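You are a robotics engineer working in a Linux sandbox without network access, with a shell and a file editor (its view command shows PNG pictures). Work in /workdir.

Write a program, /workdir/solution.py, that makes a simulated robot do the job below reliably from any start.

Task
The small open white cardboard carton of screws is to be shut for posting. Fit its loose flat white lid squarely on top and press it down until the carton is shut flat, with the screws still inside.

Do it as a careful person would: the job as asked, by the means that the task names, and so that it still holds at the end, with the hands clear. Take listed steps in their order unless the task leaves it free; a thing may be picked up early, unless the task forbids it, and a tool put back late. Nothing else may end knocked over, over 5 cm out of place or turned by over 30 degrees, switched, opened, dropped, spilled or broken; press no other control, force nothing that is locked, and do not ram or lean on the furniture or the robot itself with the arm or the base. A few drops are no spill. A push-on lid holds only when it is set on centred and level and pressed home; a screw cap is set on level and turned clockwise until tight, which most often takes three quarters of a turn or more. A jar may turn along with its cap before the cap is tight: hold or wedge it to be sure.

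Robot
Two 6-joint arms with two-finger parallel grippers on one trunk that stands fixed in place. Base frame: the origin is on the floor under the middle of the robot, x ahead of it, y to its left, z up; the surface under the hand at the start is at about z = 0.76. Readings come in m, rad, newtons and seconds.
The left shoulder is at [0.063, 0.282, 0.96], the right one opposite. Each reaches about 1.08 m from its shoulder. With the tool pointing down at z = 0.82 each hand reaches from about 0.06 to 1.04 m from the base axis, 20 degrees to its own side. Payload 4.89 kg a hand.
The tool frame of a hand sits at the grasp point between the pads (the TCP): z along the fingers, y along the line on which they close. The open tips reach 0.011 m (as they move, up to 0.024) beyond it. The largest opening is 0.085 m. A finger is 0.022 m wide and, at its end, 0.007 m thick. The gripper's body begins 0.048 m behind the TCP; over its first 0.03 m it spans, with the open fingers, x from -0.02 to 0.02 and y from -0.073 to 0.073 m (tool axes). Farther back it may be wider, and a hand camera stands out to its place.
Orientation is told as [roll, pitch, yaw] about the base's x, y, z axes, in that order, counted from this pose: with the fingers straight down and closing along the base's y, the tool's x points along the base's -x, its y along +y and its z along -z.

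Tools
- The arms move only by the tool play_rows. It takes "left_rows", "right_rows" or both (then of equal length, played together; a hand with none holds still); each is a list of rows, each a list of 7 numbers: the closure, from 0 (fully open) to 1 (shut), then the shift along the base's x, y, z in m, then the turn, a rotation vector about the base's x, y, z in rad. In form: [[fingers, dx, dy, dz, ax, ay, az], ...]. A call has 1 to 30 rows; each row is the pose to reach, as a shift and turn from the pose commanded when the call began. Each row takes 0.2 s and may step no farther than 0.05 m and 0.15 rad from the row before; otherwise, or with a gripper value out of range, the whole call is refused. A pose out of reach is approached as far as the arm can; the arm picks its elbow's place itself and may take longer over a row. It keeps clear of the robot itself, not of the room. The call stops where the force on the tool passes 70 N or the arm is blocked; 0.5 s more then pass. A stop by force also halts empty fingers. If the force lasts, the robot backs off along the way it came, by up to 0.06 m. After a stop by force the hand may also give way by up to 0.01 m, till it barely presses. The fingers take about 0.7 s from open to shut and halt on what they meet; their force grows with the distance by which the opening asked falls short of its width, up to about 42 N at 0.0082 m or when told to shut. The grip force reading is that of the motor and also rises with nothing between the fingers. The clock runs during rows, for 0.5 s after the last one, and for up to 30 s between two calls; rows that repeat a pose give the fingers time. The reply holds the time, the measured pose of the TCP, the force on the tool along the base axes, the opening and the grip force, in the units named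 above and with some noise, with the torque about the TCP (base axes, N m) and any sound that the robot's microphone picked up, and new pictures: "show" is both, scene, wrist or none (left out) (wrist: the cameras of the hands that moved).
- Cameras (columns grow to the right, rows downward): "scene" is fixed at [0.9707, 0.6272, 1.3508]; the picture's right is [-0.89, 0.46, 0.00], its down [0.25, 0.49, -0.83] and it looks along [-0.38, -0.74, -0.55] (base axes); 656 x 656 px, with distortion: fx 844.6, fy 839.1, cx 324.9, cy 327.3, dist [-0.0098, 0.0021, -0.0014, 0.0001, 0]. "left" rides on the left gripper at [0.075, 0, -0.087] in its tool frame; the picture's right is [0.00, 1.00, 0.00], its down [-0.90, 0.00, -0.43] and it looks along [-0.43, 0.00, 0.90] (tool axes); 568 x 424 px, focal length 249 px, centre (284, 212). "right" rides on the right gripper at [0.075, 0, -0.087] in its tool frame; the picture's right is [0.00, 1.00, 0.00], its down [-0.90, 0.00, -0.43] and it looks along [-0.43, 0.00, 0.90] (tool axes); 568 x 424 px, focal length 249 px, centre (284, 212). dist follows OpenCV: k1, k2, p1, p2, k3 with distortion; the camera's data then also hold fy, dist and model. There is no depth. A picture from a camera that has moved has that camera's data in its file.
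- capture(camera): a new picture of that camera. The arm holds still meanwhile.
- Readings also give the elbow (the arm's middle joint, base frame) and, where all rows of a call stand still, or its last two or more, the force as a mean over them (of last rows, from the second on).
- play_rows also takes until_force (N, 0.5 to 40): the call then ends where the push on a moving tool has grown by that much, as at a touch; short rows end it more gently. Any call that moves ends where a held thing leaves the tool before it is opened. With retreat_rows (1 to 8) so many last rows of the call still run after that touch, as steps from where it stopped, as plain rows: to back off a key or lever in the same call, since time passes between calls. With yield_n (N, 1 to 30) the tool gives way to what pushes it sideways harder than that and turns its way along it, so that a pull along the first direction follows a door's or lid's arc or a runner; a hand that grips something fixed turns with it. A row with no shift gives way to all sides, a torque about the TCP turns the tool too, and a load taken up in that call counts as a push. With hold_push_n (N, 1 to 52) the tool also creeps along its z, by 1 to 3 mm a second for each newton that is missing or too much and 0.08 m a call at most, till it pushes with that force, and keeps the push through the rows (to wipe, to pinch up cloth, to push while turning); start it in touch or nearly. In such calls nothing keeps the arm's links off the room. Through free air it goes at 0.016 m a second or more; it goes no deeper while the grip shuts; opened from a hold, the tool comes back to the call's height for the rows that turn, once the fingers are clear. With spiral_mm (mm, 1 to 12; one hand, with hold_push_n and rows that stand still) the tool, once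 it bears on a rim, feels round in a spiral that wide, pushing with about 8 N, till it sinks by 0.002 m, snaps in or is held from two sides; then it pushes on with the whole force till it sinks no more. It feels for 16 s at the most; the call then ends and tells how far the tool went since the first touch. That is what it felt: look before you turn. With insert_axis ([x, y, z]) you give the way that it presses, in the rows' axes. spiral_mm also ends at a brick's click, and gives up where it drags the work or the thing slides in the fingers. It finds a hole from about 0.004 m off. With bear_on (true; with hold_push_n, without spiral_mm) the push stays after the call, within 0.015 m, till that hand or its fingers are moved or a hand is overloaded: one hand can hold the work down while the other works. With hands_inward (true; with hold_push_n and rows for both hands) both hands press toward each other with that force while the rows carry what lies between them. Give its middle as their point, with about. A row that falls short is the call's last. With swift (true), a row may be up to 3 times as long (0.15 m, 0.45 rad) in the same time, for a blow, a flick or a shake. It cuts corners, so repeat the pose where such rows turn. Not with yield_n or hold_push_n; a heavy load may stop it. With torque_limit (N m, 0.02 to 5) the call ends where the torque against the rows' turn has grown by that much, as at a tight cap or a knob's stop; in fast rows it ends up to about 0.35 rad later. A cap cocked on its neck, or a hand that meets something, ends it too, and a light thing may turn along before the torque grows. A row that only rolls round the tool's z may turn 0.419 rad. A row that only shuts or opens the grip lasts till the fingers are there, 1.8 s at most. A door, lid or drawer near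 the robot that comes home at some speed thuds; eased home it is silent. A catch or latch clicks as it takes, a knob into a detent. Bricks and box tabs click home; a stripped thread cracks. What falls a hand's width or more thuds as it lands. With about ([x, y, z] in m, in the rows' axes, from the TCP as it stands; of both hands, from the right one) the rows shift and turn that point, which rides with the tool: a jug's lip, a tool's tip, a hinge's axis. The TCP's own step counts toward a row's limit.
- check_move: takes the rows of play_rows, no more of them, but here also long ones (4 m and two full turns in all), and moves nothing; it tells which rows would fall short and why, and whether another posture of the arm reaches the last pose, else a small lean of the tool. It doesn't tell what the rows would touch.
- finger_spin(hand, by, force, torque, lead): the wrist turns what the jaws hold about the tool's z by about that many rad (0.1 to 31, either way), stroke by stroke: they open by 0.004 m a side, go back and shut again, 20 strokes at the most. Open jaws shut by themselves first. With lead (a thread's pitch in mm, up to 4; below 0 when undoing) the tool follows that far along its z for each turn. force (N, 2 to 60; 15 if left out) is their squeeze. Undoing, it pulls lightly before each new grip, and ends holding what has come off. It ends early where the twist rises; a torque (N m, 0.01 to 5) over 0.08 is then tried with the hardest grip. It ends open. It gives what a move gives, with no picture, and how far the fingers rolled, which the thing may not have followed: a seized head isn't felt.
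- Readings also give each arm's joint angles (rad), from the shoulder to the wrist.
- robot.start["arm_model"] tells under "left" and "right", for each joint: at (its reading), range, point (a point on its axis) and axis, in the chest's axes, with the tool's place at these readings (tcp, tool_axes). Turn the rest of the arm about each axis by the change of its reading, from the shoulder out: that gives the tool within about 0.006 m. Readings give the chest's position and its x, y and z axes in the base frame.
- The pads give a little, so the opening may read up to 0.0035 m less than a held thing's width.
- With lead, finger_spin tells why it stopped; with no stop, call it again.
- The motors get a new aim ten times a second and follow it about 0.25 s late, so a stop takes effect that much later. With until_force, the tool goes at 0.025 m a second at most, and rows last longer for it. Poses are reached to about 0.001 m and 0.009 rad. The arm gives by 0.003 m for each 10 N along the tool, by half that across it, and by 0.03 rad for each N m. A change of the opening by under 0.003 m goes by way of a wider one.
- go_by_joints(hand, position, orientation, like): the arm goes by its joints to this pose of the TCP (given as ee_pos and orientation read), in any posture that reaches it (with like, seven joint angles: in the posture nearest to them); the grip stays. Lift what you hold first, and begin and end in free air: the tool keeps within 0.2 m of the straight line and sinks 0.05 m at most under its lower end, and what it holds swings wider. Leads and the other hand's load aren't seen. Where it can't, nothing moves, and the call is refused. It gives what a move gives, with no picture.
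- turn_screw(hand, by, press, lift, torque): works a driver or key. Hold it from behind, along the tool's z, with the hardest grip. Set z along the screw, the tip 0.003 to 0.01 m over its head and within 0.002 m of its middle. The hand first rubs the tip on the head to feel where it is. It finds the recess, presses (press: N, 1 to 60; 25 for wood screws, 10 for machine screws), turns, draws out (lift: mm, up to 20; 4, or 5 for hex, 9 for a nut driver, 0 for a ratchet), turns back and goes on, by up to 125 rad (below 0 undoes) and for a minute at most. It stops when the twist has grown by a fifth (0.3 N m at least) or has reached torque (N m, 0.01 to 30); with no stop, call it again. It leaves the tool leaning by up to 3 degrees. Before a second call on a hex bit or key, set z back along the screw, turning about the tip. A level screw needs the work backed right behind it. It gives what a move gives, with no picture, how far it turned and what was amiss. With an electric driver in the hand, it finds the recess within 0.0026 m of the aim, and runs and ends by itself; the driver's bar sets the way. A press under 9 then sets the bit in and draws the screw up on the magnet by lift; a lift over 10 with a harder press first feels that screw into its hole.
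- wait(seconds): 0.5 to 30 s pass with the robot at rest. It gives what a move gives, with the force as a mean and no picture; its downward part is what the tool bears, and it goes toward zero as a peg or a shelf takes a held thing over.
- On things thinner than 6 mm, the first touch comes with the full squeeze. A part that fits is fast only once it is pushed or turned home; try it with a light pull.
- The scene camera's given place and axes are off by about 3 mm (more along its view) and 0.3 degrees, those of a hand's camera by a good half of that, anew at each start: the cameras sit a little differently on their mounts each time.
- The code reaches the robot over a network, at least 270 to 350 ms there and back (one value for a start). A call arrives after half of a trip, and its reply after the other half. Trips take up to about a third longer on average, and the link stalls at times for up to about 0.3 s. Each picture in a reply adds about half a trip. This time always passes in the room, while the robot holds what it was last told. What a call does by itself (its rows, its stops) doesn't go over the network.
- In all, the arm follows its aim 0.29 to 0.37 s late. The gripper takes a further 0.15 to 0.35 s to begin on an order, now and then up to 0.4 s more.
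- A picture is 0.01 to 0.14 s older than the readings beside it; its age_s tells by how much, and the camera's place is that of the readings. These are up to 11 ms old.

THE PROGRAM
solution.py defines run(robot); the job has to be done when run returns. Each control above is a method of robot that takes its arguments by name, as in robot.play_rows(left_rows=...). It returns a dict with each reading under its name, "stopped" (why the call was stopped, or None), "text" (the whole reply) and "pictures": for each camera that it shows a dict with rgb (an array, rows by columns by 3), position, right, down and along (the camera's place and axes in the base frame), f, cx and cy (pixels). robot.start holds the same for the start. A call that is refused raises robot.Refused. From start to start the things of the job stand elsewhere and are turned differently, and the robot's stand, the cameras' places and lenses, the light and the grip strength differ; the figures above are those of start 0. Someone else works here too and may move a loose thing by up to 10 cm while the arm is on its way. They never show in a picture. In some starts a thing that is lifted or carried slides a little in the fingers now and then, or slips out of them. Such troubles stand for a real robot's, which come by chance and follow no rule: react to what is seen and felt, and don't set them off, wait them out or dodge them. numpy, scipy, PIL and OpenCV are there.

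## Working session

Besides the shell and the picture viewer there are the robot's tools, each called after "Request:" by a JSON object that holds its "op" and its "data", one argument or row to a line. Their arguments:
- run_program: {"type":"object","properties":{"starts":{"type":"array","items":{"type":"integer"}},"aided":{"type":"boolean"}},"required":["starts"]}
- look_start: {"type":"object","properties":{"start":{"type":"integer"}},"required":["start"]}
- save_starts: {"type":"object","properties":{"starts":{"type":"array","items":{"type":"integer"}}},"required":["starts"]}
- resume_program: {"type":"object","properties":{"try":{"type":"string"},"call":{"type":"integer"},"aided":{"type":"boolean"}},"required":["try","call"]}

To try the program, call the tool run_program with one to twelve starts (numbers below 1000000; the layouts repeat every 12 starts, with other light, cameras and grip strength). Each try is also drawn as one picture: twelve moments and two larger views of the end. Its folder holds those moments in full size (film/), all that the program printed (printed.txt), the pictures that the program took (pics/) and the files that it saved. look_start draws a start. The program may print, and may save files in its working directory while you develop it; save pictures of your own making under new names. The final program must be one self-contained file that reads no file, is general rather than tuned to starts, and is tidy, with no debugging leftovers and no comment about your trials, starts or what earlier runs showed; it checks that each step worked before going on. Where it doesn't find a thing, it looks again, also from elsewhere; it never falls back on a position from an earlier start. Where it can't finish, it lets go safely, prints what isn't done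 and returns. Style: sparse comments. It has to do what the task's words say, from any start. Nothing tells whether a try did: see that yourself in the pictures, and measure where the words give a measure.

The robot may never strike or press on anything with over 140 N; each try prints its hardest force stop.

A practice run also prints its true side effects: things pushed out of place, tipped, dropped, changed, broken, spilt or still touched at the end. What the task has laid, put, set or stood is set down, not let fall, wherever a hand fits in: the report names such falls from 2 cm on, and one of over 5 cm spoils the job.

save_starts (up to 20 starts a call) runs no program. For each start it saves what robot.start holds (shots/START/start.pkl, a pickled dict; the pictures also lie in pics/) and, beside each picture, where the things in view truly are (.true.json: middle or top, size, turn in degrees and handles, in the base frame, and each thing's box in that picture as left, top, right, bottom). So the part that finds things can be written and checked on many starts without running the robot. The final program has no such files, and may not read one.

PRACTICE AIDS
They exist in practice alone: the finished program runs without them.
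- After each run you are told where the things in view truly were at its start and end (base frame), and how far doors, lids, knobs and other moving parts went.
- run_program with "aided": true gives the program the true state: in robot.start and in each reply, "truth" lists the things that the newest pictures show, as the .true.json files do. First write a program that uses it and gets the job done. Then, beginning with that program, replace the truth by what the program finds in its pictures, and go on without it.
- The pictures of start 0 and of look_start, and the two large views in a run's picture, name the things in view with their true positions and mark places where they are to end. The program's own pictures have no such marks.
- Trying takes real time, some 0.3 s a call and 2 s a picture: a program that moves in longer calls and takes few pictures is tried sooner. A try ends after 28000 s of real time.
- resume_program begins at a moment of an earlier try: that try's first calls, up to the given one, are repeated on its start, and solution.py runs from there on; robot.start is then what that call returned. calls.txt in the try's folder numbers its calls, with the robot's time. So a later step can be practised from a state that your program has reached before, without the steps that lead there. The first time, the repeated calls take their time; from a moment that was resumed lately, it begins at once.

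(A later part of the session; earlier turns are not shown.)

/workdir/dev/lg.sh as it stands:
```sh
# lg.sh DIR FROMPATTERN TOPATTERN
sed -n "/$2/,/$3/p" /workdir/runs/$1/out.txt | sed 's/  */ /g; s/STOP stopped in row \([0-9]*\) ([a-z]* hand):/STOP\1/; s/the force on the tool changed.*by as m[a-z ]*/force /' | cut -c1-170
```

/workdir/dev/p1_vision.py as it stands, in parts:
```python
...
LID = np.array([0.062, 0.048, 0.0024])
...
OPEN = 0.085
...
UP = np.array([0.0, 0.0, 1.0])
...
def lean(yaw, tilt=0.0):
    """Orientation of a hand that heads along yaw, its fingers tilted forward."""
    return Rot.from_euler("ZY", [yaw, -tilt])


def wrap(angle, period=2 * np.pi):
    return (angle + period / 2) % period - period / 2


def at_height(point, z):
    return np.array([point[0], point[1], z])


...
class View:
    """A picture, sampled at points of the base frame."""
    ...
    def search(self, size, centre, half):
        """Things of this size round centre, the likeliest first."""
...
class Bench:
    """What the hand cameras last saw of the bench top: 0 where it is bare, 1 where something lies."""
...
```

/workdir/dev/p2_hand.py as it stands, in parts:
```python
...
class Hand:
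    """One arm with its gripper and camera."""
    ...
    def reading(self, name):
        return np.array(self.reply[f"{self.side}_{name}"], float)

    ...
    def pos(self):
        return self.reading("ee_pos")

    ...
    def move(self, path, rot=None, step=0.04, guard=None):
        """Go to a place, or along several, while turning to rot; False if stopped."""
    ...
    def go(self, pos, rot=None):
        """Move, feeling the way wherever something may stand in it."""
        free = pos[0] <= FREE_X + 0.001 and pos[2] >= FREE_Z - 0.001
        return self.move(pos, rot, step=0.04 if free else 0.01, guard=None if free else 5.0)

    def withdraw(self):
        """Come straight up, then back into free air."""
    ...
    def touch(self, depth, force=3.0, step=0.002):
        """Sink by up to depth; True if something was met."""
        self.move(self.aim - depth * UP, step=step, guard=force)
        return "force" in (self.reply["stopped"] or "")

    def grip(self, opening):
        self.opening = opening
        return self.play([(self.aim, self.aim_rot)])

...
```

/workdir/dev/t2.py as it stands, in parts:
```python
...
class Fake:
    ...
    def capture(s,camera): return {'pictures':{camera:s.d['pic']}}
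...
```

```bash
cd /workdir/dev; cat > e_pick.py <<'E'


def run(robot):
    out=[]
    h=Hand(robot,'right'); rng=np.random.default_rng(2)
    def lid(): 
        t=[t for t in h.reply['truth'] if t['name']=='screw carton lid'][0]; return np.array(t['centre']),np.radians(t['yaw']),t.get('tilt')
    scene=View(robot.start['pictures']['scene']); home=scene.search(LID,Bench.CENTRE,.38)[0].pos
    h.opening=.056; h.go(at_height(home,.88),lean(-np.pi/2)); robot.capture(camera='right'); h.move(at_height(home,.79),step=.02)
    V={'G':(.056,.046,.006,6),'H':(.056,.046,0.001,6),'I':(.056,.0445,.004,8),'J':(.056,.042,.004,10),'L':(.056,.0455,.006,1),'M':(.056,.0455,.004,16)}
    st=lambda: (h.reply['stopped'] or '')[11:50].replace('(right hand)','')
    for rep in range(6):
      for name,(o,w,press,n) in V.items():
        p,yaw,_=lid(); yaw=wrap(yaw+np.pi/2,np.pi)-np.pi/2; e=rng.uniform(-1,1,2)
        h.opening=o; h.move(at_height(p,.788)+[e[0]*.001,0,0],lean(yaw+e[1]*.012)); 
        h.touch(.02); z0=h.pos[2]
        rows=[[1-(o+(w-o)*(k+1)/n)/OPEN,0,0,-press,0,0,0] for k in range(n)]
        rows=[[1-o/OPEN,0,0,-press,0,0,0]]*2+rows+rows[-1:]*3
        h.reply=robot.play_rows(right_rows=rows); h.opening=w; h.aim=h.pos if h.reply['stopped'] else h.aim-press*UP
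        g=f"z{z0:.4f}>{h.pos[2]:.4f} w{h.reading('width')} g{h.reading('grasp_force')} F{h.reading('force')[2]} {st()}"
        ok=h.move([at_height(h.aim,.795),at_height(home,.795)+[.02,0,0],at_height(home,.795)],lean(-np.pi/2),step=.005); h.aim=h.pos
        q,_,tl=lid(); out.append(f"{name} {'OK' if q[2]>.766 and ok else 'FAIL'} {g} -> w{h.reading('width')} g{h.reading('grasp_force')} {np.round((q-h.pos)*1000,1)} t{tl} {st()}")
        open('out.txt','w').write('\n'.join(out)+'\n')
        if ok and q[2]>.766: h.move(at_height(h.aim,.7825),step=.005)
        h.grip(.056)
    h.withdraw()
E
cat p1_vision.py p2_hand.py e_pick.py > ../solution.py
```

```text
(no output)
```

Request:
{"op": "run_program", "data": {
  "starts": [0,11,3],
  "aided": true
}}

```text
start 0: the program ran to its end; ended at 476 s after 197 calls; force stops 0; side effects: none; picture: runs/011_start0/film.png
truly, at the start (base frame, m): small screw carton middle [0.877, 0.076, 0.768], turned -89.0 degrees; memory module middle [0.604, -0.241, 0.786], turned -96.0 degrees; laptop middle [0.633, -0.234, 0.78], turned -96.0 degrees; memory module middle [0.594, -0.24, 0.782], turned -96.0 degrees; laptop lid middle [0.634, -0.234, 0.764], turned to -0.0 degrees (shut 0.0, open 130.0); drive caddy middle [0.717, -0.144, 0.785], turned -96.0 degrees; laptop fan wheel middle [0.599, -0.105, 0.785], turned to 0.0 degrees (shut 0.0, open 360.0); mouse main button middle [0.792, -0.349, 0.779], slid to -0.0 (shut 0.0, open 0.001); battery lock slider middle [0.559, -0.081, 0.791], slid to 0.0 (shut 0.0, open 0.003); mouse wheel middle [0.804, -0.353, 0.776], turned to 0.0 degrees (shut 0.0, open 360.0); mouse menu button middle [0.817, -0.354, 0.779], slid to -0.0 (shut 0.0, open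 0.001); computer mouse middle [0.799, -0.378, 0.774], turned -102.0 degrees; dust brush middle [0.774, 0.158, 0.765], turned 90.0 degrees; blue power board middle [0.83, 0.22, 0.779], turned -90.0 degrees; board holder middle [0.83, 0.22, 0.77], turned -90.0 degrees; screw carton lid middle [0.84, -0.13, 0.761], turned -90.0 degrees
truly, at the end (base frame, m): small screw carton middle [0.877, 0.076, 0.768], turned -89.0 degrees; screw carton lid middle [0.836, -0.141, 0.761], turned -90.0 degrees; caddy screw middle [0.755, -0.089, 0.79], turned to 0.0 degrees (shut 0.0, open 720.0); rosin box lid middle [0.923, -0.15, 0.775], turned -115.0 degrees; rosin box middle [0.923, -0.15, 0.766], turned -115.0 degrees; drive caddy middle [0.717, -0.144, 0.785], turned -96.0 degrees; ashtray collar middle [0.97, -0.211, 0.847], turned -102.0 degrees; card reader middle [0.776, -0.04, 0.764], turned 77.0 degrees; data cable plug middle [0.916, -0.225, 0.763], turned 87.0 degrees; cup ashtray middle [0.97, -0.211, 0.805], turned -102.0 degrees; caddy screw middle [0.692, -0.082, 0.79], turned to 0.0 degrees (shut 0.0, open 720.0); small screw middle [0.914, -0.033, 0.762], turned -90.0 degrees; small screw middle [0.914, -0.021, 0.762], turned -90.0 degrees; small screw middle [0.914, -0.009, 0.762], turned -90.0 degrees; small screw middle [0.966, -0.033, 0.762], turned -90.0 degrees; small screw middle [0.966, -0.021, 0.762], turned -90.0 degrees
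truly, parts that move: laptop lid turns from 0 (shut) to 130 (open) degrees: -0 at the start, -0 to -0 on the way, -0 at the end; laptop fan wheel turns from 0 (shut) to 360 (open) degrees: 0 at the start, 0 to 0 on the way, 0 at the end; mouse main button slides from 0 (shut) to 1 (open) mm: -0 at the start, -0 to -0 on the way, -0 at the end; battery lock slider slides from 0 (shut) to 3 (open) mm: 0 at the start, 0 to 0 on the way, 0 at the end; mouse wheel turns from 0 (shut) to 360 (open) degrees: 0 at the start, 0 to 0 on the way, 0 at the end; mouse menu button slides from 0 (shut) to 1 (open) mm: -0 at the start, -0 to -0 on the way, -0 at the end; caddy screw turns from 0 (shut) to 720 (open) degrees: 0 at the start, 0 to 0 on the way, 0 at the end; caddy screw turns from 0 (shut) to 720 (open) degrees: 0 at the start, 0 to 0 on the way, 0 at the end

start 11: the program ran to its end; ended at 477 s after 195 calls; force stops 0; side effects: none; picture: runs/011_start11/film.png
truly, at the start (base frame, m): small screw carton middle [0.989, 0.028, 0.768], turned 117.0 degrees; memory module middle [0.554, -0.191, 0.786], turned -96.0 degrees; memory module middle [0.544, -0.19, 0.782], turned -96.0 degrees; laptop middle [0.583, -0.184, 0.78], turned -96.0 degrees; laptop lid middle [0.584, -0.184, 0.764], turned to -0.0 degrees (shut 0.0, open 130.0); mouse main button middle [0.742, -0.299, 0.779], slid to -0.0 (shut 0.0, open 0.001); dust brush middle [0.724, 0.209, 0.765], turned 90.0 degrees; laptop fan wheel middle [0.549, -0.054, 0.785], turned to 0.0 degrees (shut 0.0, open 360.0); drive caddy middle [0.667, -0.094, 0.785], turned -96.0 degrees; computer mouse middle [0.749, -0.328, 0.774], turned -102.0 degrees; mouse menu button middle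 [0.767, -0.304, 0.779], slid to -0.0 (shut 0.0, open 0.001); battery lock slider middle [0.509, -0.031, 0.791], slid to 0.0 (shut 0.0, open 0.003); blue power board middle [0.78, 0.27, 0.779], turned -90.0 degrees; board holder middle [0.78, 0.27, 0.77], turned -90.0 degrees; blue memory bundle middle [0.756, -0.438, 0.785], turned -114.0 degrees; first network plug middle [0.667, -0.52, 0.765], turned -90.0 degrees
truly, at the end (base frame, m): small screw carton middle [0.989, 0.028, 0.768], turned 117.0 degrees; screw carton lid middle [0.785, -0.079, 0.761], turned -89.0 degrees; caddy screw middle [0.705, -0.039, 0.79], turned to 0.0 degrees (shut 0.0, open 720.0); rosin box lid middle [0.873, -0.1, 0.775], turned -115.0 degrees; rosin box middle [0.873, -0.1, 0.766], turned -115.0 degrees; drive caddy middle [0.667, -0.094, 0.785], turned -96.0 degrees; card reader middle [0.726, 0.01, 0.764], turned 77.0 degrees; ashtray collar middle [0.92, -0.161, 0.847], turned -102.0 degrees; small screw middle [0.864, 0.017, 0.762], turned -90.0 degrees; data cable plug middle [0.867, -0.175, 0.763], turned 87.0 degrees; caddy screw middle [0.642, -0.032, 0.79], turned to 0.0 degrees (shut 0.0, open 720.0); cup ashtray middle [0.92, -0.161, 0.805], turned -102.0 degrees; small screw middle [0.864, 0.029, 0.762], turned -90.0 degrees; small screw middle [0.864, 0.041, 0.762], turned -90.0 degrees; small screw middle [0.916, 0.017, 0.762], turned -90.0 degrees; small screw middle [0.916, 0.029, 0.762], turned -90.0 degrees
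truly, parts that move: laptop lid turns from 0 (shut) to 130 (open) degrees: -0 at the start, -0 to -0 on the way, -0 at the end; mouse main button slides from 0 (shut) to 1 (open) mm: -0 at the start, -0 to -0 on the way, -0 at the end; laptop fan wheel turns from 0 (shut) to 360 (open) degrees: 0 at the start, 0 to 0 on the way, 0 at the end; mouse menu button slides from 0 (shut) to 1 (open) mm: -0 at the start, -0 to -0 on the way, -0 at the end; battery lock slider slides from 0 (shut) to 3 (open) mm: 0 at the start, 0 to 0 on the way, 0 at the end; monitor panel turns from 0 (shut) to 15 (open) degrees: -0 at the start, -0 to -0 on the way, -0 at the end; caddy screw turns from 0 (shut) to 720 (open) degrees: 0 at the start, 0 to 0 on the way, 0 at the end; caddy screw turns from 0 (shut) to 720 (open) degrees: 0 at the start, 0 to 0 on the way, 0 at the end

start 3: the program ran to its end; ended at 508 s after 209 calls; force stops 0; side effects: none; picture: runs/011_start3/film.png
truly, at the start (base frame, m): small screw carton middle [0.782, 0.068, 0.768], turned -172.0 degrees; dust brush middle [0.724, 0.208, 0.765], turned 90.0 degrees; mouse main button middle [0.742, -0.299, 0.779], slid to -0.0 (shut 0.0, open 0.001); mouse wheel middle [0.754, -0.303, 0.776], turned to 0.0 degrees (shut 0.0, open 360.0); mouse menu button middle [0.767, -0.304, 0.779], slid to -0.0 (shut 0.0, open 0.001); blue power board middle [0.78, 0.27, 0.779], turned -90.0 degrees; computer mouse middle [0.749, -0.328, 0.774], turned -102.0 degrees; board holder middle [0.78, 0.27, 0.77], turned -90.0 degrees; laptop middle [0.583, -0.184, 0.78], turned -96.0 degrees; blue memory bundle middle [0.756, -0.439, 0.785], turned -114.0 degrees; memory module middle [0.554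, -0.191, 0.786], turned -96.0 degrees; green memory bundle middle [0.77, -0.415, 0.77], turned -126.0 degrees; memory module middle [0.544, -0.19, 0.782], turned -96.0 degrees; clear memory tray middle [0.772, -0.417, 0.768], turned -126.0 degrees; laptop lid middle [0.584, -0.184, 0.764], turned to -0.0 degrees (shut 0.0, open 130.0); cable test key middle [0.812, -0.444, 0.785], slid to -0.0 (shut 0.0, open 0.002)
truly, at the end (base frame, m): small screw carton middle [0.782, 0.068, 0.768], turned -172.0 degrees; screw carton lid middle [0.797, -0.077, 0.761], turned -90.0 degrees; rosin box lid middle [0.873, -0.1, 0.775], turned -115.0 degrees; caddy screw middle [0.705, -0.039, 0.79], turned to 0.0 degrees (shut 0.0, open 720.0); rosin box middle [0.873, -0.1, 0.766], turned -115.0 degrees; ashtray collar middle [0.92, -0.161, 0.847], turned -102.0 degrees; drive caddy middle [0.667, -0.094, 0.785], turned -96.0 degrees; card reader middle [0.726, 0.01, 0.764], turned 77.0 degrees; small screw middle [0.864, 0.017, 0.762], turned -90.0 degrees; data cable plug middle [0.866, -0.175, 0.763], turned 87.0 degrees; cup ashtray middle [0.92, -0.161, 0.805], turned -102.0 degrees; small screw middle [0.864, 0.029, 0.762], turned -90.0 degrees; small screw middle [0.864, 0.041, 0.762], turned -90.0 degrees; caddy screw middle [0.642, -0.032, 0.79], turned to 0.0 degrees (shut 0.0, open 720.0); small screw middle [0.916, 0.017, 0.762], turned -90.0 degrees; small screw middle [0.916, 0.029, 0.762], turned -90.0 degrees
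truly, parts that move: mouse main button slides from 0 (shut) to 1 (open) mm: -0 at the start, -0 to -0 on the way, -0 at the end; mouse wheel turns from 0 (shut) to 360 (open) degrees: 0 at the start, 0 to 0 on the way, 0 at the end; mouse menu button slides from 0 (shut) to 1 (open) mm: -0 at the start, -0 to -0 on the way, -0 at the end; laptop lid turns from 0 (shut) to 130 (open) degrees: -0 at the start, -0 to -0 on the way, -0 at the end; cable test key slides from 0 (shut) to 2 (open) mm: -0 at the start, -0 to -0 on the way, -0 at the end; monitor panel turns from 0 (shut) to 15 (open) degrees: -0 at the start, -0 to -0 on the way, -0 at the end; caddy screw turns from 0 (shut) to 720 (open) degrees: 0 at the start, 0 to 0 on the way, 0 at the end; caddy screw turns from 0 (shut) to 720 (open) degrees: 0 at the start, 0 to 0 on the way, 0 at the end
```

```bash
cd /workdir/runs; for s in 0 11 3; do cut -d' ' -f1,2 011_start$s/out.txt | sort | uniq -c | tr '\n' ' ' | sed 's/  */ /g'; echo; grep -n FAIL 011_start$s/out.txt | sed 's/  */ /g' | cut -c1-170 | head -14; done; head -6 011_start3/out.txt
```

```text
 1 G FAIL 5 G OK 5 H FAIL 1 H OK 6 I FAIL 5 J FAIL 1 J OK 2 L FAIL 4 L OK 4 M FAIL 2 M OK 
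2:H FAIL z0.7796>0.7831 w0.0458 g0.0 F2.2 row 11 : the held thing lef -> w0.0458 g0.0 [ 1.4 -1.2 -33.9] t0 
3:I FAIL z0.7796>0.7815 w0.0478 g11.0 F9.1 -> w0.0443 g0.1 [ 2.3 1.2 -26.9] t0 row 5 : the held thing left
4:J FAIL z0.7796>0.7815 w0.0477 g21.3 F11.4 -> w0.0411 g0.1 [ 1.6 -1.7 -34.1] t0 row 7 : the held thing left
5:L FAIL z0.7798>0.7814 w0.0475 g11.1 F14.6 -> w0.0422 g0.1 [ 1.3 1.3 -25.6] t0 row 5 : the held thing left
6:M FAIL z0.7796>0.7821 w0.0468 g2.7 F12.1 -> w0.0453 g0.0 [ 14.3 -2.7 -35.2] t0 
8:H FAIL z0.7797>0.7822 w0.0465 g0.1 F1.7 row 11 : the held thing lef -> w0.0465 g0.0 [ 3.5 -1.3 -33.9] t0 
9:I FAIL z0.7798>0.7817 w0.0465 g8.0 F9.9 -> w0.0446 g0.0 [ 0.5 2.2 -26.8] t0 row 5 : the held thing left
14:H FAIL z0.7796>0.7829 w0.0469 g0.5 F9.5 -> w0.0461 g0.0 [ 0.3 1. -24.8] t0 row 4 : the held thing left
15:I FAIL z0.7795>0.7812 w0.0473 g10.7 F9.7 -> w0.0443 g0.1 [ 0. 0.6 -25.2] t0 row 5 : the held thing left
16:J FAIL z0.7797>0.7816 w0.0479 g21.8 F9.5 -> w0.0419 g0.1 [ 0.2 -0.5 -25.6] t0 row 5 : the held thing left
18:M FAIL z0.7797>0.7801 w0.0542 g0.1 F0.6 row 5 : the held thing left -> w0.0453 g0.1 [ -0.5 -1.9 -34.1] t0 
20:H FAIL z0.7798>0.7828 w0.046 g2.2 F8.8 -> w0.0452 g0.0 [ 0.7 -0.1 -23.6] t0 row 4 : the held thing left
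21:I FAIL z0.7798>0.7814 w0.0475 g10.9 F12.1 -> w0.0444 g0.0 [ 1. -0.4 -26.9] t0 row 5 : the held thing left
22:J FAIL z0.7799>0.7830 w0.0439 g12.3 F13.9 -> w0.0382 g0.0 [ 2.9 0.7 -24.9] t0 row 5 : the held thing left
 2 G FAIL 4 G OK 6 H FAIL 5 I FAIL 1 I OK 6 J FAIL 2 L FAIL 4 L OK 4 M FAIL 2 M OK 
2:H FAIL z0.7797>0.7814 w0.0476 g7.2 F6.8 -> w0.045 g0.0 [ -0.7 -0.9 -27.7] t0 row 4 : the held thing left
3:I FAIL z0.7797>0.7827 w0.0454 g6.0 F14.3 -> w0.0589 g0.0 [ 0. 1.1 -22.3] t0 row 4 : the held thing left
4:J FAIL z0.7799>0.7818 w0.0479 g20.1 F12.3 -> w0.0406 g0.0 [ 0.8 -0.7 -24.2] t0 row 4 : the held thing left
8:H FAIL z0.7797>0.7814 w0.0479 g5.9 F7.0 -> w0.0461 g0.0 [ 0.4 0.1 -26.9] t0 row 4 : the held thing left
9:I FAIL z0.7797>0.7813 w0.0477 g13.1 F12.3 -> w0.0445 g0.1 [ -0.4 0.1 -25.3] t0 row 4 : the held thing left
10:J FAIL z0.7797>0.7815 w0.0478 g20.0 F12.9 -> w0.0413 g0.0 [ 1.2 0.9 -32.3] t0 row 13 : the held thing lef
11:L FAIL z0.7796>0.7814 w0.0475 g8.1 F13.3 -> w0.0445 g0.0 [ -1.1 -0.7 -25.9] t0 row 5 : the held thing left
12:M FAIL z0.7799>0.7821 w0.0469 g3.2 F11.2 -> w0.0452 g0.0 [ 2.7 0.2 -22.8] t0 row 3 : the held thing left
13:G FAIL z0.7798>0.7812 w0.0478 g8.1 F14.7 -> w0.0453 g0.1 [ 0.8 1.4 -25.7] t0 row 5 : the held thing left
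14:H FAIL z0.7799>0.7842 w0.0461 g0.0 F0.5 row 11 : the held thing lef -> w0.0461 g0.1 [ 6.7 -1. -34.7] t0 
15:I FAIL z0.7798>0.7815 w0.0478 g10.6 F11.3 -> w0.0445 g0.1 [ -2. 0.9 -27. ] t0 row 5 : the held thing left
16:J FAIL z0.7798>0.7835 w0.0577 g0.1 F0.1 row 13 : the held thing lef -> w0.0419 g0.0 [ 4.8 -0.2 -34.2] t0 
17:L FAIL z0.7797>0.7813 w0.0477 g9.0 F15.3 -> w0.0449 g0.0 [ 2.1 -0.2 -29.1] t0 row 6 : the held thing left
20:H FAIL z0.7796>0.7830 w0.0476 g0.0 F2.2 row 11 : the held thing lef -> w0.0469 g0.1 [ 0.6 -0.2 -33.5] t0 
 6 G OK 1 H FAIL 5 H OK 5 I FAIL 1 I OK 5 J FAIL 1 J OK 6 L OK 6 M OK 
3:I FAIL z0.7797>0.7813 w0.0475 g10.9 F11.6 -> w0.0422 g0.0 [ 1.6 0.5 -32.2] t0 row 6 : the held thing left
4:J FAIL z0.7796>0.7815 w0.0476 g16.3 F11.4 -> w0.042 g0.0 [ -0.3 1.3 -33.8] t0 row 13 : the held thing lef
9:I FAIL z0.7798>0.7812 w0.0477 g10.1 F11.9 -> w0.0424 g0.0 [ 7.8 0.6 -34.4] t0 row 12 : the held thing lef
15:I FAIL z0.7796>0.7817 w0.0474 g8.9 F10.5 -> w0.0433 g0.0 [ -1.6 0.5 -25.3] t0 row 4 : the held thing left
16:J FAIL z0.7797>0.7814 w0.0473 g16.8 F11.6 -> w0.0425 g0.0 [ 2.2 -0.4 -26.4] t0 row 5 : the held thing left
20:H FAIL z0.7797>0.7817 w0.0479 g6.1 F7.3 -> w0.0494 g0.0 [ -3.9 -1. -33.6] t0 row 6 : the held thing left
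22:J FAIL z0.7796>0.7815 w0.0476 g19.1 F11.7 -> w0.0403 g0.1 [ -0.7 -0.8 -35.2] t0 row 8 : the held thing left
27:I FAIL z0.7798>0.7830 w0.0462 g3.2 F14.1 -> w0.0446 g0.1 [ 0.2 0.7 -25.3] t0 row 5 : the held thing left
28:J FAIL z0.7798>0.7829 w0.0447 g13.2 F14.0 -> w0.0413 g0.0 [ 2.4 0.2 -25.2] t0 row 5 : the held thing left
33:I FAIL z0.7798>0.7826 w0.046 g3.2 F10.4 -> w0.0445 g0.0 [ 1.5 0.5 -24.1] t0 row 4 : the held thing left
34:J FAIL z0.7795>0.7815 w0.0477 g16.9 F11.7 -> w0.0421 g0.0 [ 0. -0.1 -35.5] t0 row 13 : the held thing lef
G OK z0.7795>0.7813 w0.0476 g6.2 F13.7  -> w0.0476 g4.8 [ -0.2  -0.2 -20. ] t0 
H OK z0.7796>0.7815 w0.0474 g5.8 F5.2  -> w0.0474 g5.7 [  0.    0.6 -20. ] t0 
I FAIL z0.7797>0.7813 w0.0475 g10.9 F11.6  -> w0.0422 g0.0 [  1.6   0.5 -32.2] t0 row 6 : the held thing left
J FAIL z0.7796>0.7815 w0.0476 g16.3 F11.4  -> w0.042 g0.0 [ -0.3   1.3 -33.8] t0 row 13 : the held thing lef
L OK z0.7797>0.7813 w0.0475 g6.8 F14.4  -> w0.0475 g6.6 [  0.2  -0.4 -19.7] t0 
M OK z0.7797>0.7814 w0.0477 g6.5 F11.5  -> w0.0477 g6.3 [  0.1  -0.6 -19.7] t0 
```

```bash
cd /workdir; ls; ls dev; cat dev/build.sh; cat dev/p1_vision.py
```

```text
dev
pics
runs
shots
solution.py
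start0
base.py
build.sh
common.py
dbg.py
e_pick.py
lg.sh
lk.py
mont.py
outline.py
p1_vision.py
p2_hand.py
p3_job.py
t1.py
t10.py
t2.py
t3.py
t4.py
t5.py
t6.py
t7.py
t8.py
t9.py
tri.py
cd /workdir/dev; cat p1_vision.py p2_hand.py p3_job.py "$@" > ../solution.py; python3 -c "import ast;ast.parse(open('/workdir/solution.py').read())"
"""Shut the small screw carton: fit its loose lid squarely on top and press it home."""
from dataclasses import dataclass, replace
from itertools import chain, product

import cv2
import numpy as np
from scipy.spatial.transform import Rotation as Rot

TABLE = 0.76
LID = np.array([0.062, 0.048, 0.0024])
CARTON = np.array([0.060, 0.046, 0.016])
WALL = 0.002
OPEN = 0.085
FREE_X = 0.87  # nearer than this and above FREE_Z the hands move unguarded
FREE_Z = 0.88
UP = np.array([0.0, 0.0, 1.0])
TOOL_DOWN = Rot.from_euler("y", np.pi)


def lean(yaw, tilt=0.0):
    """Orientation of a hand that heads along yaw, its fingers tilted forward."""
    return Rot.from_euler("ZY", [yaw, -tilt])


def wrap(angle, period=2 * np.pi):
    return (angle + period / 2) % period - period / 2


def at_height(point, z):
    return np.array([point[0], point[1], z])


def apart(a, b):
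    return np.linalg.norm((a - b)[..., :2], axis=-1)


def grid(xs, ys, zs=(0.0,)):
    return np.array(list(product(xs, ys, zs)), float)


def tip_length(width):
    """How far the fingertips reach beyond the TCP at this opening."""
    return float(np.interp(width, [0.0, 0.03, 0.048, 0.056, 0.062, 0.070, 0.085],
                           [0.0238, 0.0232, 0.0212, 0.0197, 0.0184, 0.0161, 0.0107]))


# ---------------------------------------------------------------- seeing

@dataclass
class Thing:
    """The top face of the lid or the rim of the carton; its own x is the long side."""
    size: np.ndarray
    pos: np.ndarray
    rot: Rot
    support: float = 0.0
    seen: float = 0.0

    @property
    def yaw(self):
        x = self.rot.apply([1, 0, 0])
        return float(np.arctan2(x[1], x[0]))

    @property
    def tilt(self):
        return float(np.arccos(min(1.0, self.rot.apply(UP)[2])))

    @property
    def rise(self):
        return self.pos[2] - self.size[2] - TABLE

    def world(self, local):
        return self.pos + local @ self.rot.as_matrix().T

    def corners(self, margin=0.0):
        a, b = self.size[:2] / 2 + margin
        return self.world(grid((-a, a), (-b, b), (0, -self.size[2])))

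    def gap(self, points):
        """Level distance of points from the outline, below zero inside it."""
        local = (points - self.pos) @ lean(self.yaw).as_matrix()
        return (np.abs(local[..., :2]) - self.size[:2] / 2).max(-1)


def outline(size, inset=0.0, count=16):
    """Points on the four sides of a rectangle, and their outward normals."""
    half = size[:2] / 2 - inset
    points, normals = np.zeros((4, count, 3)), np.zeros((4, count, 3))
    for side, (axis, sign) in enumerate(product((0, 1), (1, -1))):
        points[side, :, axis] = sign * half[axis]
        points[side, :, 1 - axis] = np.linspace(-1, 1, count) * (half[1 - axis] - 0.003)
        normals[side, :, axis] = sign
    return points.reshape(-1, 3), normals.reshape(-1, 3)


class View:
    """A picture, sampled at points of the base frame."""

    def __init__(self, picture):
        self.picture = picture
        self.eye = np.array(picture["position"], float)
        self.axes = np.array([picture[k] for k in ("right", "down", "along")], float)
        self.rgb = np.asarray(picture["rgb"], np.float32)
        self.white = cv2.GaussianBlur(self.rgb.min(2), (0, 0), 0.6)
        self.clear = np.ones(self.white.shape, np.float32)

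    def project(self, points):
        p = self.picture
        cam = (points - self.eye) @ self.axes.T
        depth = np.maximum(cam[..., 2], 1e-3)
        x, y = np.clip(cam[..., 0] / depth, -4, 4), np.clip(cam[..., 1] / depth, -4, 4)
        if p.get("dist") is not None:
            k1, k2, p1, p2, k3 = p["dist"]
            r = x * x + y * y
            radial = 1 + np.minimum(r, 2) * (k1 + np.minimum(r, 2) * (k2 + np.minimum(r, 2) * k3))
            x, y = (x * radial + 2 * p1 * x * y + p2 * (r + 2 * x * x),
                    y * radial + 2 * p2 * x * y + p1 * (r + 2 * y * y))
        return np.stack([x * p["f"] + p["cx"], y * p.get("fy", p["f"]) + p["cy"]], -1) - 0.5

    def hide(self, points, margin=0):
        hull = cv2.convexHull(np.round(self.project(points)).astype(np.int32))
        cv2.fillConvexPoly(self.clear, hull, 0)
        cv2.polylines(self.clear, [hull], True, 0, 2 * margin + 1)

    def sample(self, points, image=None):
        """Values at a two-dimensional array of points, and which of them are in sight."""
        pixels = self.project(points).astype(np.float32)
        image = self.white if image is None else image
        values = cv2.remap(image, pixels, None, cv2.INTER_LINEAR, borderMode=cv2.BORDER_REPLICATE)
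        return values, cv2.remap(self.clear, pixels, None, cv2.INTER_LINEAR) > 0.99

    def plan(self, centre, half, step=0.001):
        """The picture as seen from above on the level plane through centre."""
        x, y = np.meshgrid(*[np.arange(-round(half / step), round(half / step) + 1) * step] * 2)
        return self.sample(centre + np.stack([x, y, np.zeros_like(x)], -1))

    def pixel(self, point):
        return np.linalg.norm(point - self.eye) / self.picture["f"]

    def rectangles(self, size, centre, half, count):
        """The best matches of a bright outline of this size, level at centre's height."""
        image, sight = self.plan(centre, half)
        image = np.log(cv2.GaussianBlur(image, (0, 0), 0.7) + 15)
        image[~sight] = np.nan
        middle = len(image) // 2
        reach = int(middle * 1.2)
        hits = []
        for degrees in range(0, 90, 5):
            warp = cv2.getRotationMatrix2D((middle, middle), degrees, 1)
            warp[:, 2] += reach - middle
            turned = cv2.warpAffine(image, warp, (2 * reach + 1,) * 2, borderValue=np.nan)
            scores = np.zeros((2,) + turned.shape, np.float32)
            for axis, sign in product((0, 1), (1, -1)):
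                step = np.roll(turned, sign, axis) - np.roll(turned, -2 * sign, axis)
                edge = np.clip(step / 0.4, -0.2, 1)
                cv2.patchNaNs(edge, 0.3)
                edge = cv2.dilate(edge, np.ones((1, 3) if axis else (3, 1)))
                for quarter in (0, 1):
                    across, along = np.round(size[:2] * 1000).astype(int)[::1 if axis != quarter else -1]
                    line = cv2.blur(edge, (1, along - 3) if axis else (along - 3, 1))
                    scores[quarter] += np.roll(line, -sign * (across // 2), axis) / 4
            for quarter, _ in product((0, 1), range(count)):
                _, score, _, peak = cv2.minMaxLoc(scores[quarter])
                cv2.circle(scores[quarter], peak, 20, 0, -1)
                yaw = np.radians(degrees)
                shift = lean(yaw).apply([peak[0] - reach, peak[1] - reach, 0]) / 1000
                hits.append((score, centre + shift, yaw + quarter * np.pi / 2))
        found = []
        for score, pos, yaw in sorted(hits, key=lambda hit: -hit[0]):
            if score > 0.5 and all(apart(pos, t.pos) > 0.012 or abs(wrap(yaw - t.yaw, np.pi)) > 1
                                   for t in found):
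                found.append(Thing(size, pos, lean(yaw), score))
                if len(found) == count:
                    break
        return found

    def edges(self, thing, points, normals, span):
        """Offsets along the normals to the first clear step from light to dark."""
        offsets = np.linspace(-span, span, 61)
        values, sight = self.sample(thing.world(points[:, None] + offsets[:, None] * normals[:, None]))
        width = max(1.0, 0.4 * self.pixel(thing.pos) / (span / 30))
        values = cv2.GaussianBlur(values, (0, 1), width, borderType=cv2.BORDER_REPLICATE)
        fall = -np.gradient(values, axis=1) * self.pixel(thing.pos) / (span / 30)
        inner = fall[:, 1:-1]
        peaks = ((inner >= fall[:, :-2]) & (inner > fall[:, 2:]) & (inner > 5)
                 & (inner > 0.55 * inner.max(1, keepdims=True)))
        rows, first = np.arange(len(points)), peaks.argmax(1) + 1
        a, b, c = (fall[rows, first + k] for k in (-1, 0, 1))
        fine = 0.5 * (a - c) / np.minimum(a - 2 * b + c, -1e-6)
        visible = sight[:, 20:41].all(1)
        return offsets[first] + fine.clip(-1, 1) * span / 30, peaks.any(1) & visible, visible

    def fit(self, thing, height=False, tilt=False, spans=(0.005, 0.003, 0.002)):
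        """Lay the thing's outline on the edges in the picture; its height and tilt may be free."""
        points, normals = outline(thing.size)
        outer = len(points)
        pixel = self.pixel(thing.pos)
        if thing.size is CARTON and pixel < 0.0009:
            inner_points, inner_normals = outline(CARTON, WALL)
            points, normals = np.vstack([points, inner_points]), np.vstack([normals, -inner_normals])
        free = np.array([1, 1, height, 30 * tilt, 30 * tilt, 30, not height or len(points) > outer], float)
        for span in spans:
            span = max(span, 2.5 * pixel)
            offsets, found, visible = self.edges(thing, points, normals, span)
            rays = points - thing.rot.inv().apply(self.eye - thing.pos)
            pull = normals - UP * ((normals * rays).sum(1) / rays[:, 2])[:, None]
            slopes = np.hstack([pull, np.cross(points, pull), np.ones((len(points), 1))]) * free
            weights = found * 1.0
            for scale in np.geomspace(span / 2, 0.4 * pixel, 6):
                change = np.linalg.solve((slopes.T * weights) @ slopes + np.diag([0.02] * 6 + [2.0]),
                                         slopes.T @ (weights * offsets))
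                misses = offsets - slopes @ change
                weights = found / (1 + (misses / scale) ** 2) ** 2
            change *= free
            thing = replace(thing, pos=thing.world(change[:3]), rot=thing.rot * Rot.from_rotvec(change[3:6]))
        on_edge = found & (np.abs(misses) + max(0.0, abs(change[6]) - 0.6 * pixel) < 0.0002 + 0.6 * pixel)
        return replace(thing, support=on_edge[:outer].sum() / max(1, visible[:outer].sum()),
                       seen=visible[:outer].mean())

    def tones(self, thing):
        """Brightness of the border, how much darker it gets just inside, and the ground around."""
        def ring(inset):
            values, sight = self.sample(thing.world(outline(thing.size, inset)[0])[None])
            return np.where(sight, values, np.nan)[0]
        border = np.fmax(ring(0.001), ring(0.0018))
        inside = np.fmin(ring(0.004), ring(0.006))
        return (np.nanmedian(border), np.nanpercentile(inside / (border + 1), 35),
                np.nanpercentile(ring(-0.008), 35))

    def shows(self, thing):
        """Whether a fitted outline is that of the lid (evenly white) or of the carton (a light rim)."""
        if thing.seen < 0.5 or thing.support < 0.7:
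            return False
        border, inside, ground = self.tones(thing)
        if thing.size is LID:
            return border > 130 and inside > 0.88
        return border > max(80, 1.8 * ground) and inside < 0.86

    def search(self, size, centre, half):
        """Things of this size round centre, the likeliest first."""
        def likely(things):
            return sorted(filter(self.shows, things), key=lambda t: -t.support * t.seen)

        level = at_height(centre, TABLE + size[2])
        found = likely(self.fit(seed) for seed in self.rectangles(size, level, half, 5))
        if size is LID and self.pixel(level) < 0.0012 and not (found and found[0].support > 0.92):
            seeds = chain(*(self.rectangles(size, level + rise * UP, half, 3) for rise in (0, 0.008, 0.016)))
            found = likely(found + [self.fit(seed, True, True, (0.008, 0.005, 0.003, 0.002)) for seed in seeds])
        return found


class Bench:
    """What the hand cameras last saw of the bench top: 0 where it is bare, 1 where something lies."""
    CENTRE, HALF, STEP = np.array([0.8, 0.0, TABLE]), 0.5, 0.002

    def __init__(self):
        self.ticks = np.arange(-round(self.HALF / self.STEP), round(self.HALF / self.STEP) + 1) * self.STEP
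        self.cells = self.CENTRE + np.stack(np.meshgrid(self.ticks, self.ticks, 0.0), -1)[:, :, 0]
        self.taken = np.full(self.cells.shape[:2], 0.3, np.float32)

    def add(self, view):
        shade = np.log(cv2.GaussianBlur(view.rgb, (0, 0), 1.0) + 12)
        edges = cv2.morphologyEx(shade, cv2.MORPH_GRADIENT, np.ones((3, 3))).max(2) > 0.25
        marks, sight = view.sample(self.cells, np.float32(edges | (view.white > 140)))
        marks = cv2.morphologyEx(cv2.medianBlur(marks, 3), cv2.MORPH_CLOSE, np.ones((9, 9)))
        sight &= apart(self.cells, view.eye) < 1.8 * (view.eye[2] - TABLE)
        self.taken[sight] = marks[sight]

    def clutter(self, points, radius, ignore=()):
        """The share of the bench that is taken within radius of each point."""
        taken = self.taken.copy()
        for thing in ignore:
            taken[thing.gap(self.cells) < 0.004 + thing.size[2]] = 0
        disc = cv2.getStructuringElement(cv2.MORPH_ELLIPSE, (2 * round(radius / self.STEP) + 1,) * 2)
        index = np.round((points - self.cells[0, 0]) / self.STEP).astype(int).clip(0, len(taken) - 1)
        return cv2.filter2D(taken, -1, disc / disc.sum())[index[..., 1], index[..., 0]]
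```

```bash
cd /workdir; cat dev/p2_hand.py
```

```text
# ---------------------------------------------------------------- moving

class Hand:
    """One arm with its gripper and camera."""

    def __init__(self, robot, side):
        self.robot, self.side, self.reply = robot, side, robot.start
        self.sign = 1 if side == "left" else -1
        self.aim, self.aim_rot = self.pos, self.rot
        self.opening = OPEN
        self.heard = ""
        model = robot.start["arm_model"][side]
        self.shoulder = np.add(model["point"][0], robot.start["chest position"])
        self.mount = np.zeros(6)
        self.calibrated = False

    def reading(self, name):
        return np.array(self.reply[f"{self.side}_{name}"], float)

    @property
    def pos(self):
        return self.reading("ee_pos")

    @property
    def rot(self):
        return Rot.from_euler("xyz", self.reading("orientation"))

    def slack(self, pos, rot=lean(0)):
        """How much farther the arm could stretch at these places of the TCP."""
        axis = rot.apply(-UP)
        wrist = pos - 0.242 * axis - self.shoulder
        radius = np.hypot(wrist[..., 0], wrist[..., 1])
        plane = np.arctan2(wrist[..., 1], wrist[..., 0]) + self.sign * np.arcsin(np.minimum(0.134 / radius, 1))
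        pitch = np.arctan2(axis[0] * np.cos(plane) + axis[1] * np.sin(plane), -axis[2])
        out = np.sqrt(np.maximum(radius ** 2 - 0.134 ** 2, 0)) - 0.1 * np.cos(pitch)
        return 0.817 - np.hypot(out, wrist[..., 2] - 0.1 * np.sin(pitch))

    def play(self, poses, **options):
        """Run through the poses in one call; False if it was stopped."""
        closure = float(np.clip(1 - self.opening / OPEN, 0, 1))
        rows = [[closure, *(pos - self.aim).tolist(), *(rot * self.aim_rot.inv()).as_rotvec().tolist()]
                for pos, rot in poses]
        self.reply = self.robot.play_rows(**{f"{self.side}_rows": rows}, **options)
        self.heard += str(self.reply.get("heard") or "")
        stopped = self.reply["stopped"]
        self.aim, self.aim_rot = (self.pos, self.rot) if stopped else poses[-1]
        return not stopped

    def move(self, path, rot=None, step=0.04, guard=None):
        """Go to a place, or along several, while turning to rot; False if stopped."""
        path = np.vstack([self.aim, path])
        lengths = np.r_[0, np.cumsum(np.linalg.norm(np.diff(path, axis=0), axis=1) + 1e-9)]
        first = self.aim_rot.as_euler("ZYX")
        turn = (self.aim_rot if rot is None else rot).as_euler("ZYX") - first
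        count = int(np.ceil(max(lengths[-1] / step, np.linalg.norm(turn) / 0.14)))
        poses = [(np.array([np.interp(share * lengths[-1], lengths, path[:, k]) for k in range(3)]),
                  Rot.from_euler("ZYX", first + share * turn)) for share in np.arange(1, count + 1) / count]
        options = {"until_force": guard} if guard else {}
        poses += [] if guard else poses[-1:]
        return all(self.play(poses[k:k + 22], **options) for k in range(0, len(poses), 22))

    def go(self, pos, rot=None):
        """Move, feeling the way wherever something may stand in it."""
        free = pos[0] <= FREE_X + 0.001 and pos[2] >= FREE_Z - 0.001
        return self.move(pos, rot, step=0.04 if free else 0.01, guard=None if free else 5.0)

    def withdraw(self):
        """Come straight up, then back into free air."""
        if self.aim[2] < FREE_Z - 0.001 or self.aim[0] > FREE_X + 0.001:
            above = self.aim + 0.016 * UP
            back = at_height(above + 0.1 * self.aim_rot.apply(UP), max(FREE_Z, above[2]))
            end = np.array([min(back[0], FREE_X), back[1], back[2]])
            if not self.move([above, back, end], step=0.016):
                self.move(end, step=0.016)

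    def park(self):
        self.withdraw()
        place = np.array([0.5, 0.42 * self.sign, 1.05])
        if np.linalg.norm(place - self.aim) > 0.01:
            self.move([at_height(self.aim, max(self.aim[2], 0.95)), place], lean(0))

    def settle(self, pos, rot):
        """Go to a pose and take out what the joints' play leaves over."""
        moved = self.move(pos, rot, step=0.01)
        for _ in range(3):
            miss, twist = pos - self.pos, rot * self.rot.inv()
            if not moved or (np.abs(miss).max() < 0.0004 and twist.magnitude() < 0.004):
                break
            moved = self.move(self.aim + miss, twist * self.aim_rot)
        return moved

    def touch(self, depth, force=3.0, step=0.002):
        """Sink by up to depth; True if something was met."""
        self.move(self.aim - depth * UP, step=step, guard=force)
        return "force" in (self.reply["stopped"] or "")

    def grip(self, opening):
        self.opening = opening
        return self.play([(self.aim, self.aim_rot)])

    def look(self):
        """A new picture, with the camera's mount corrected and the gripper masked."""
        picture = dict(self.robot.capture(camera=self.side)["pictures"][self.side])
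        tool = self.rot * TOOL_DOWN
        picture["position"] = picture["position"] + tool.apply(self.mount[:3])
        for name in ("right", "down", "along"):
            picture[name] = Rot.from_rotvec(tool.apply(self.mount[3:])).apply(np.array(picture[name]))
        view = View(picture)
        width = float(self.reading("width"))
        half, tip = width / 2, tip_length(width)
        pad = grid((-0.011, 0.011), (half, half + 0.0075), (tip, tip - 0.038))
        back = np.vstack([grid((-0.007, 0.007), (half + 0.004, half + 0.011), (tip - 0.008,)),
                          grid((-0.008, 0.008), (half + 0.004, half + 0.02), (tip - 0.04,))])
        links = np.vstack([grid((-0.014, 0.016), (half, half + 0.03), (tip - 0.044,)),
                           grid((-0.02, 0.018), (0.002, 0.072), (-0.085,))])
        body = grid((-0.03, 0.02), (0, 0.035), (-0.052, -0.085))
        for part, sign in product((pad, back, links, body), (1, -1)):
            view.hide(self.pos + tool.apply(part * [1, sign, 1]), 3 if self.calibrated else 7)
        return view

    def calibrate(self, sightings):
        """Work out how the camera sits on its mount from several looks at one thing at rest."""
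        ends = grid((-0.03, 0.03), (0,))
        first = sightings[0][2].world(ends)
        rows, misses = [np.diag([400] * 3 + [300] * 3 + [0] * 3)], [np.zeros(9)]
        for rot, eye, thing in sightings:
            axes = (rot * TOOL_DOWN).as_matrix()
            for end in thing.world(ends):
                ray = end - eye
                level = (np.eye(3) - np.outer(ray / ray[2], UP))[:2] / 0.0003
                rows.append(level @ np.column_stack([-axes, np.cross(ray, axes.T).T, np.eye(3)[:, :2],
                                                     np.cross(UP, end - thing.pos)]))
                misses.append(level @ (end - first[apart(first, end).argmin()]))
        rows, misses = np.vstack(rows), np.concatenate(misses)
        change = np.linalg.lstsq(rows, misses, rcond=None)[0]
        if np.abs(rows @ change - misses)[9:].max() < 4:
            self.mount += change[:6]
            self.calibrated = True
```

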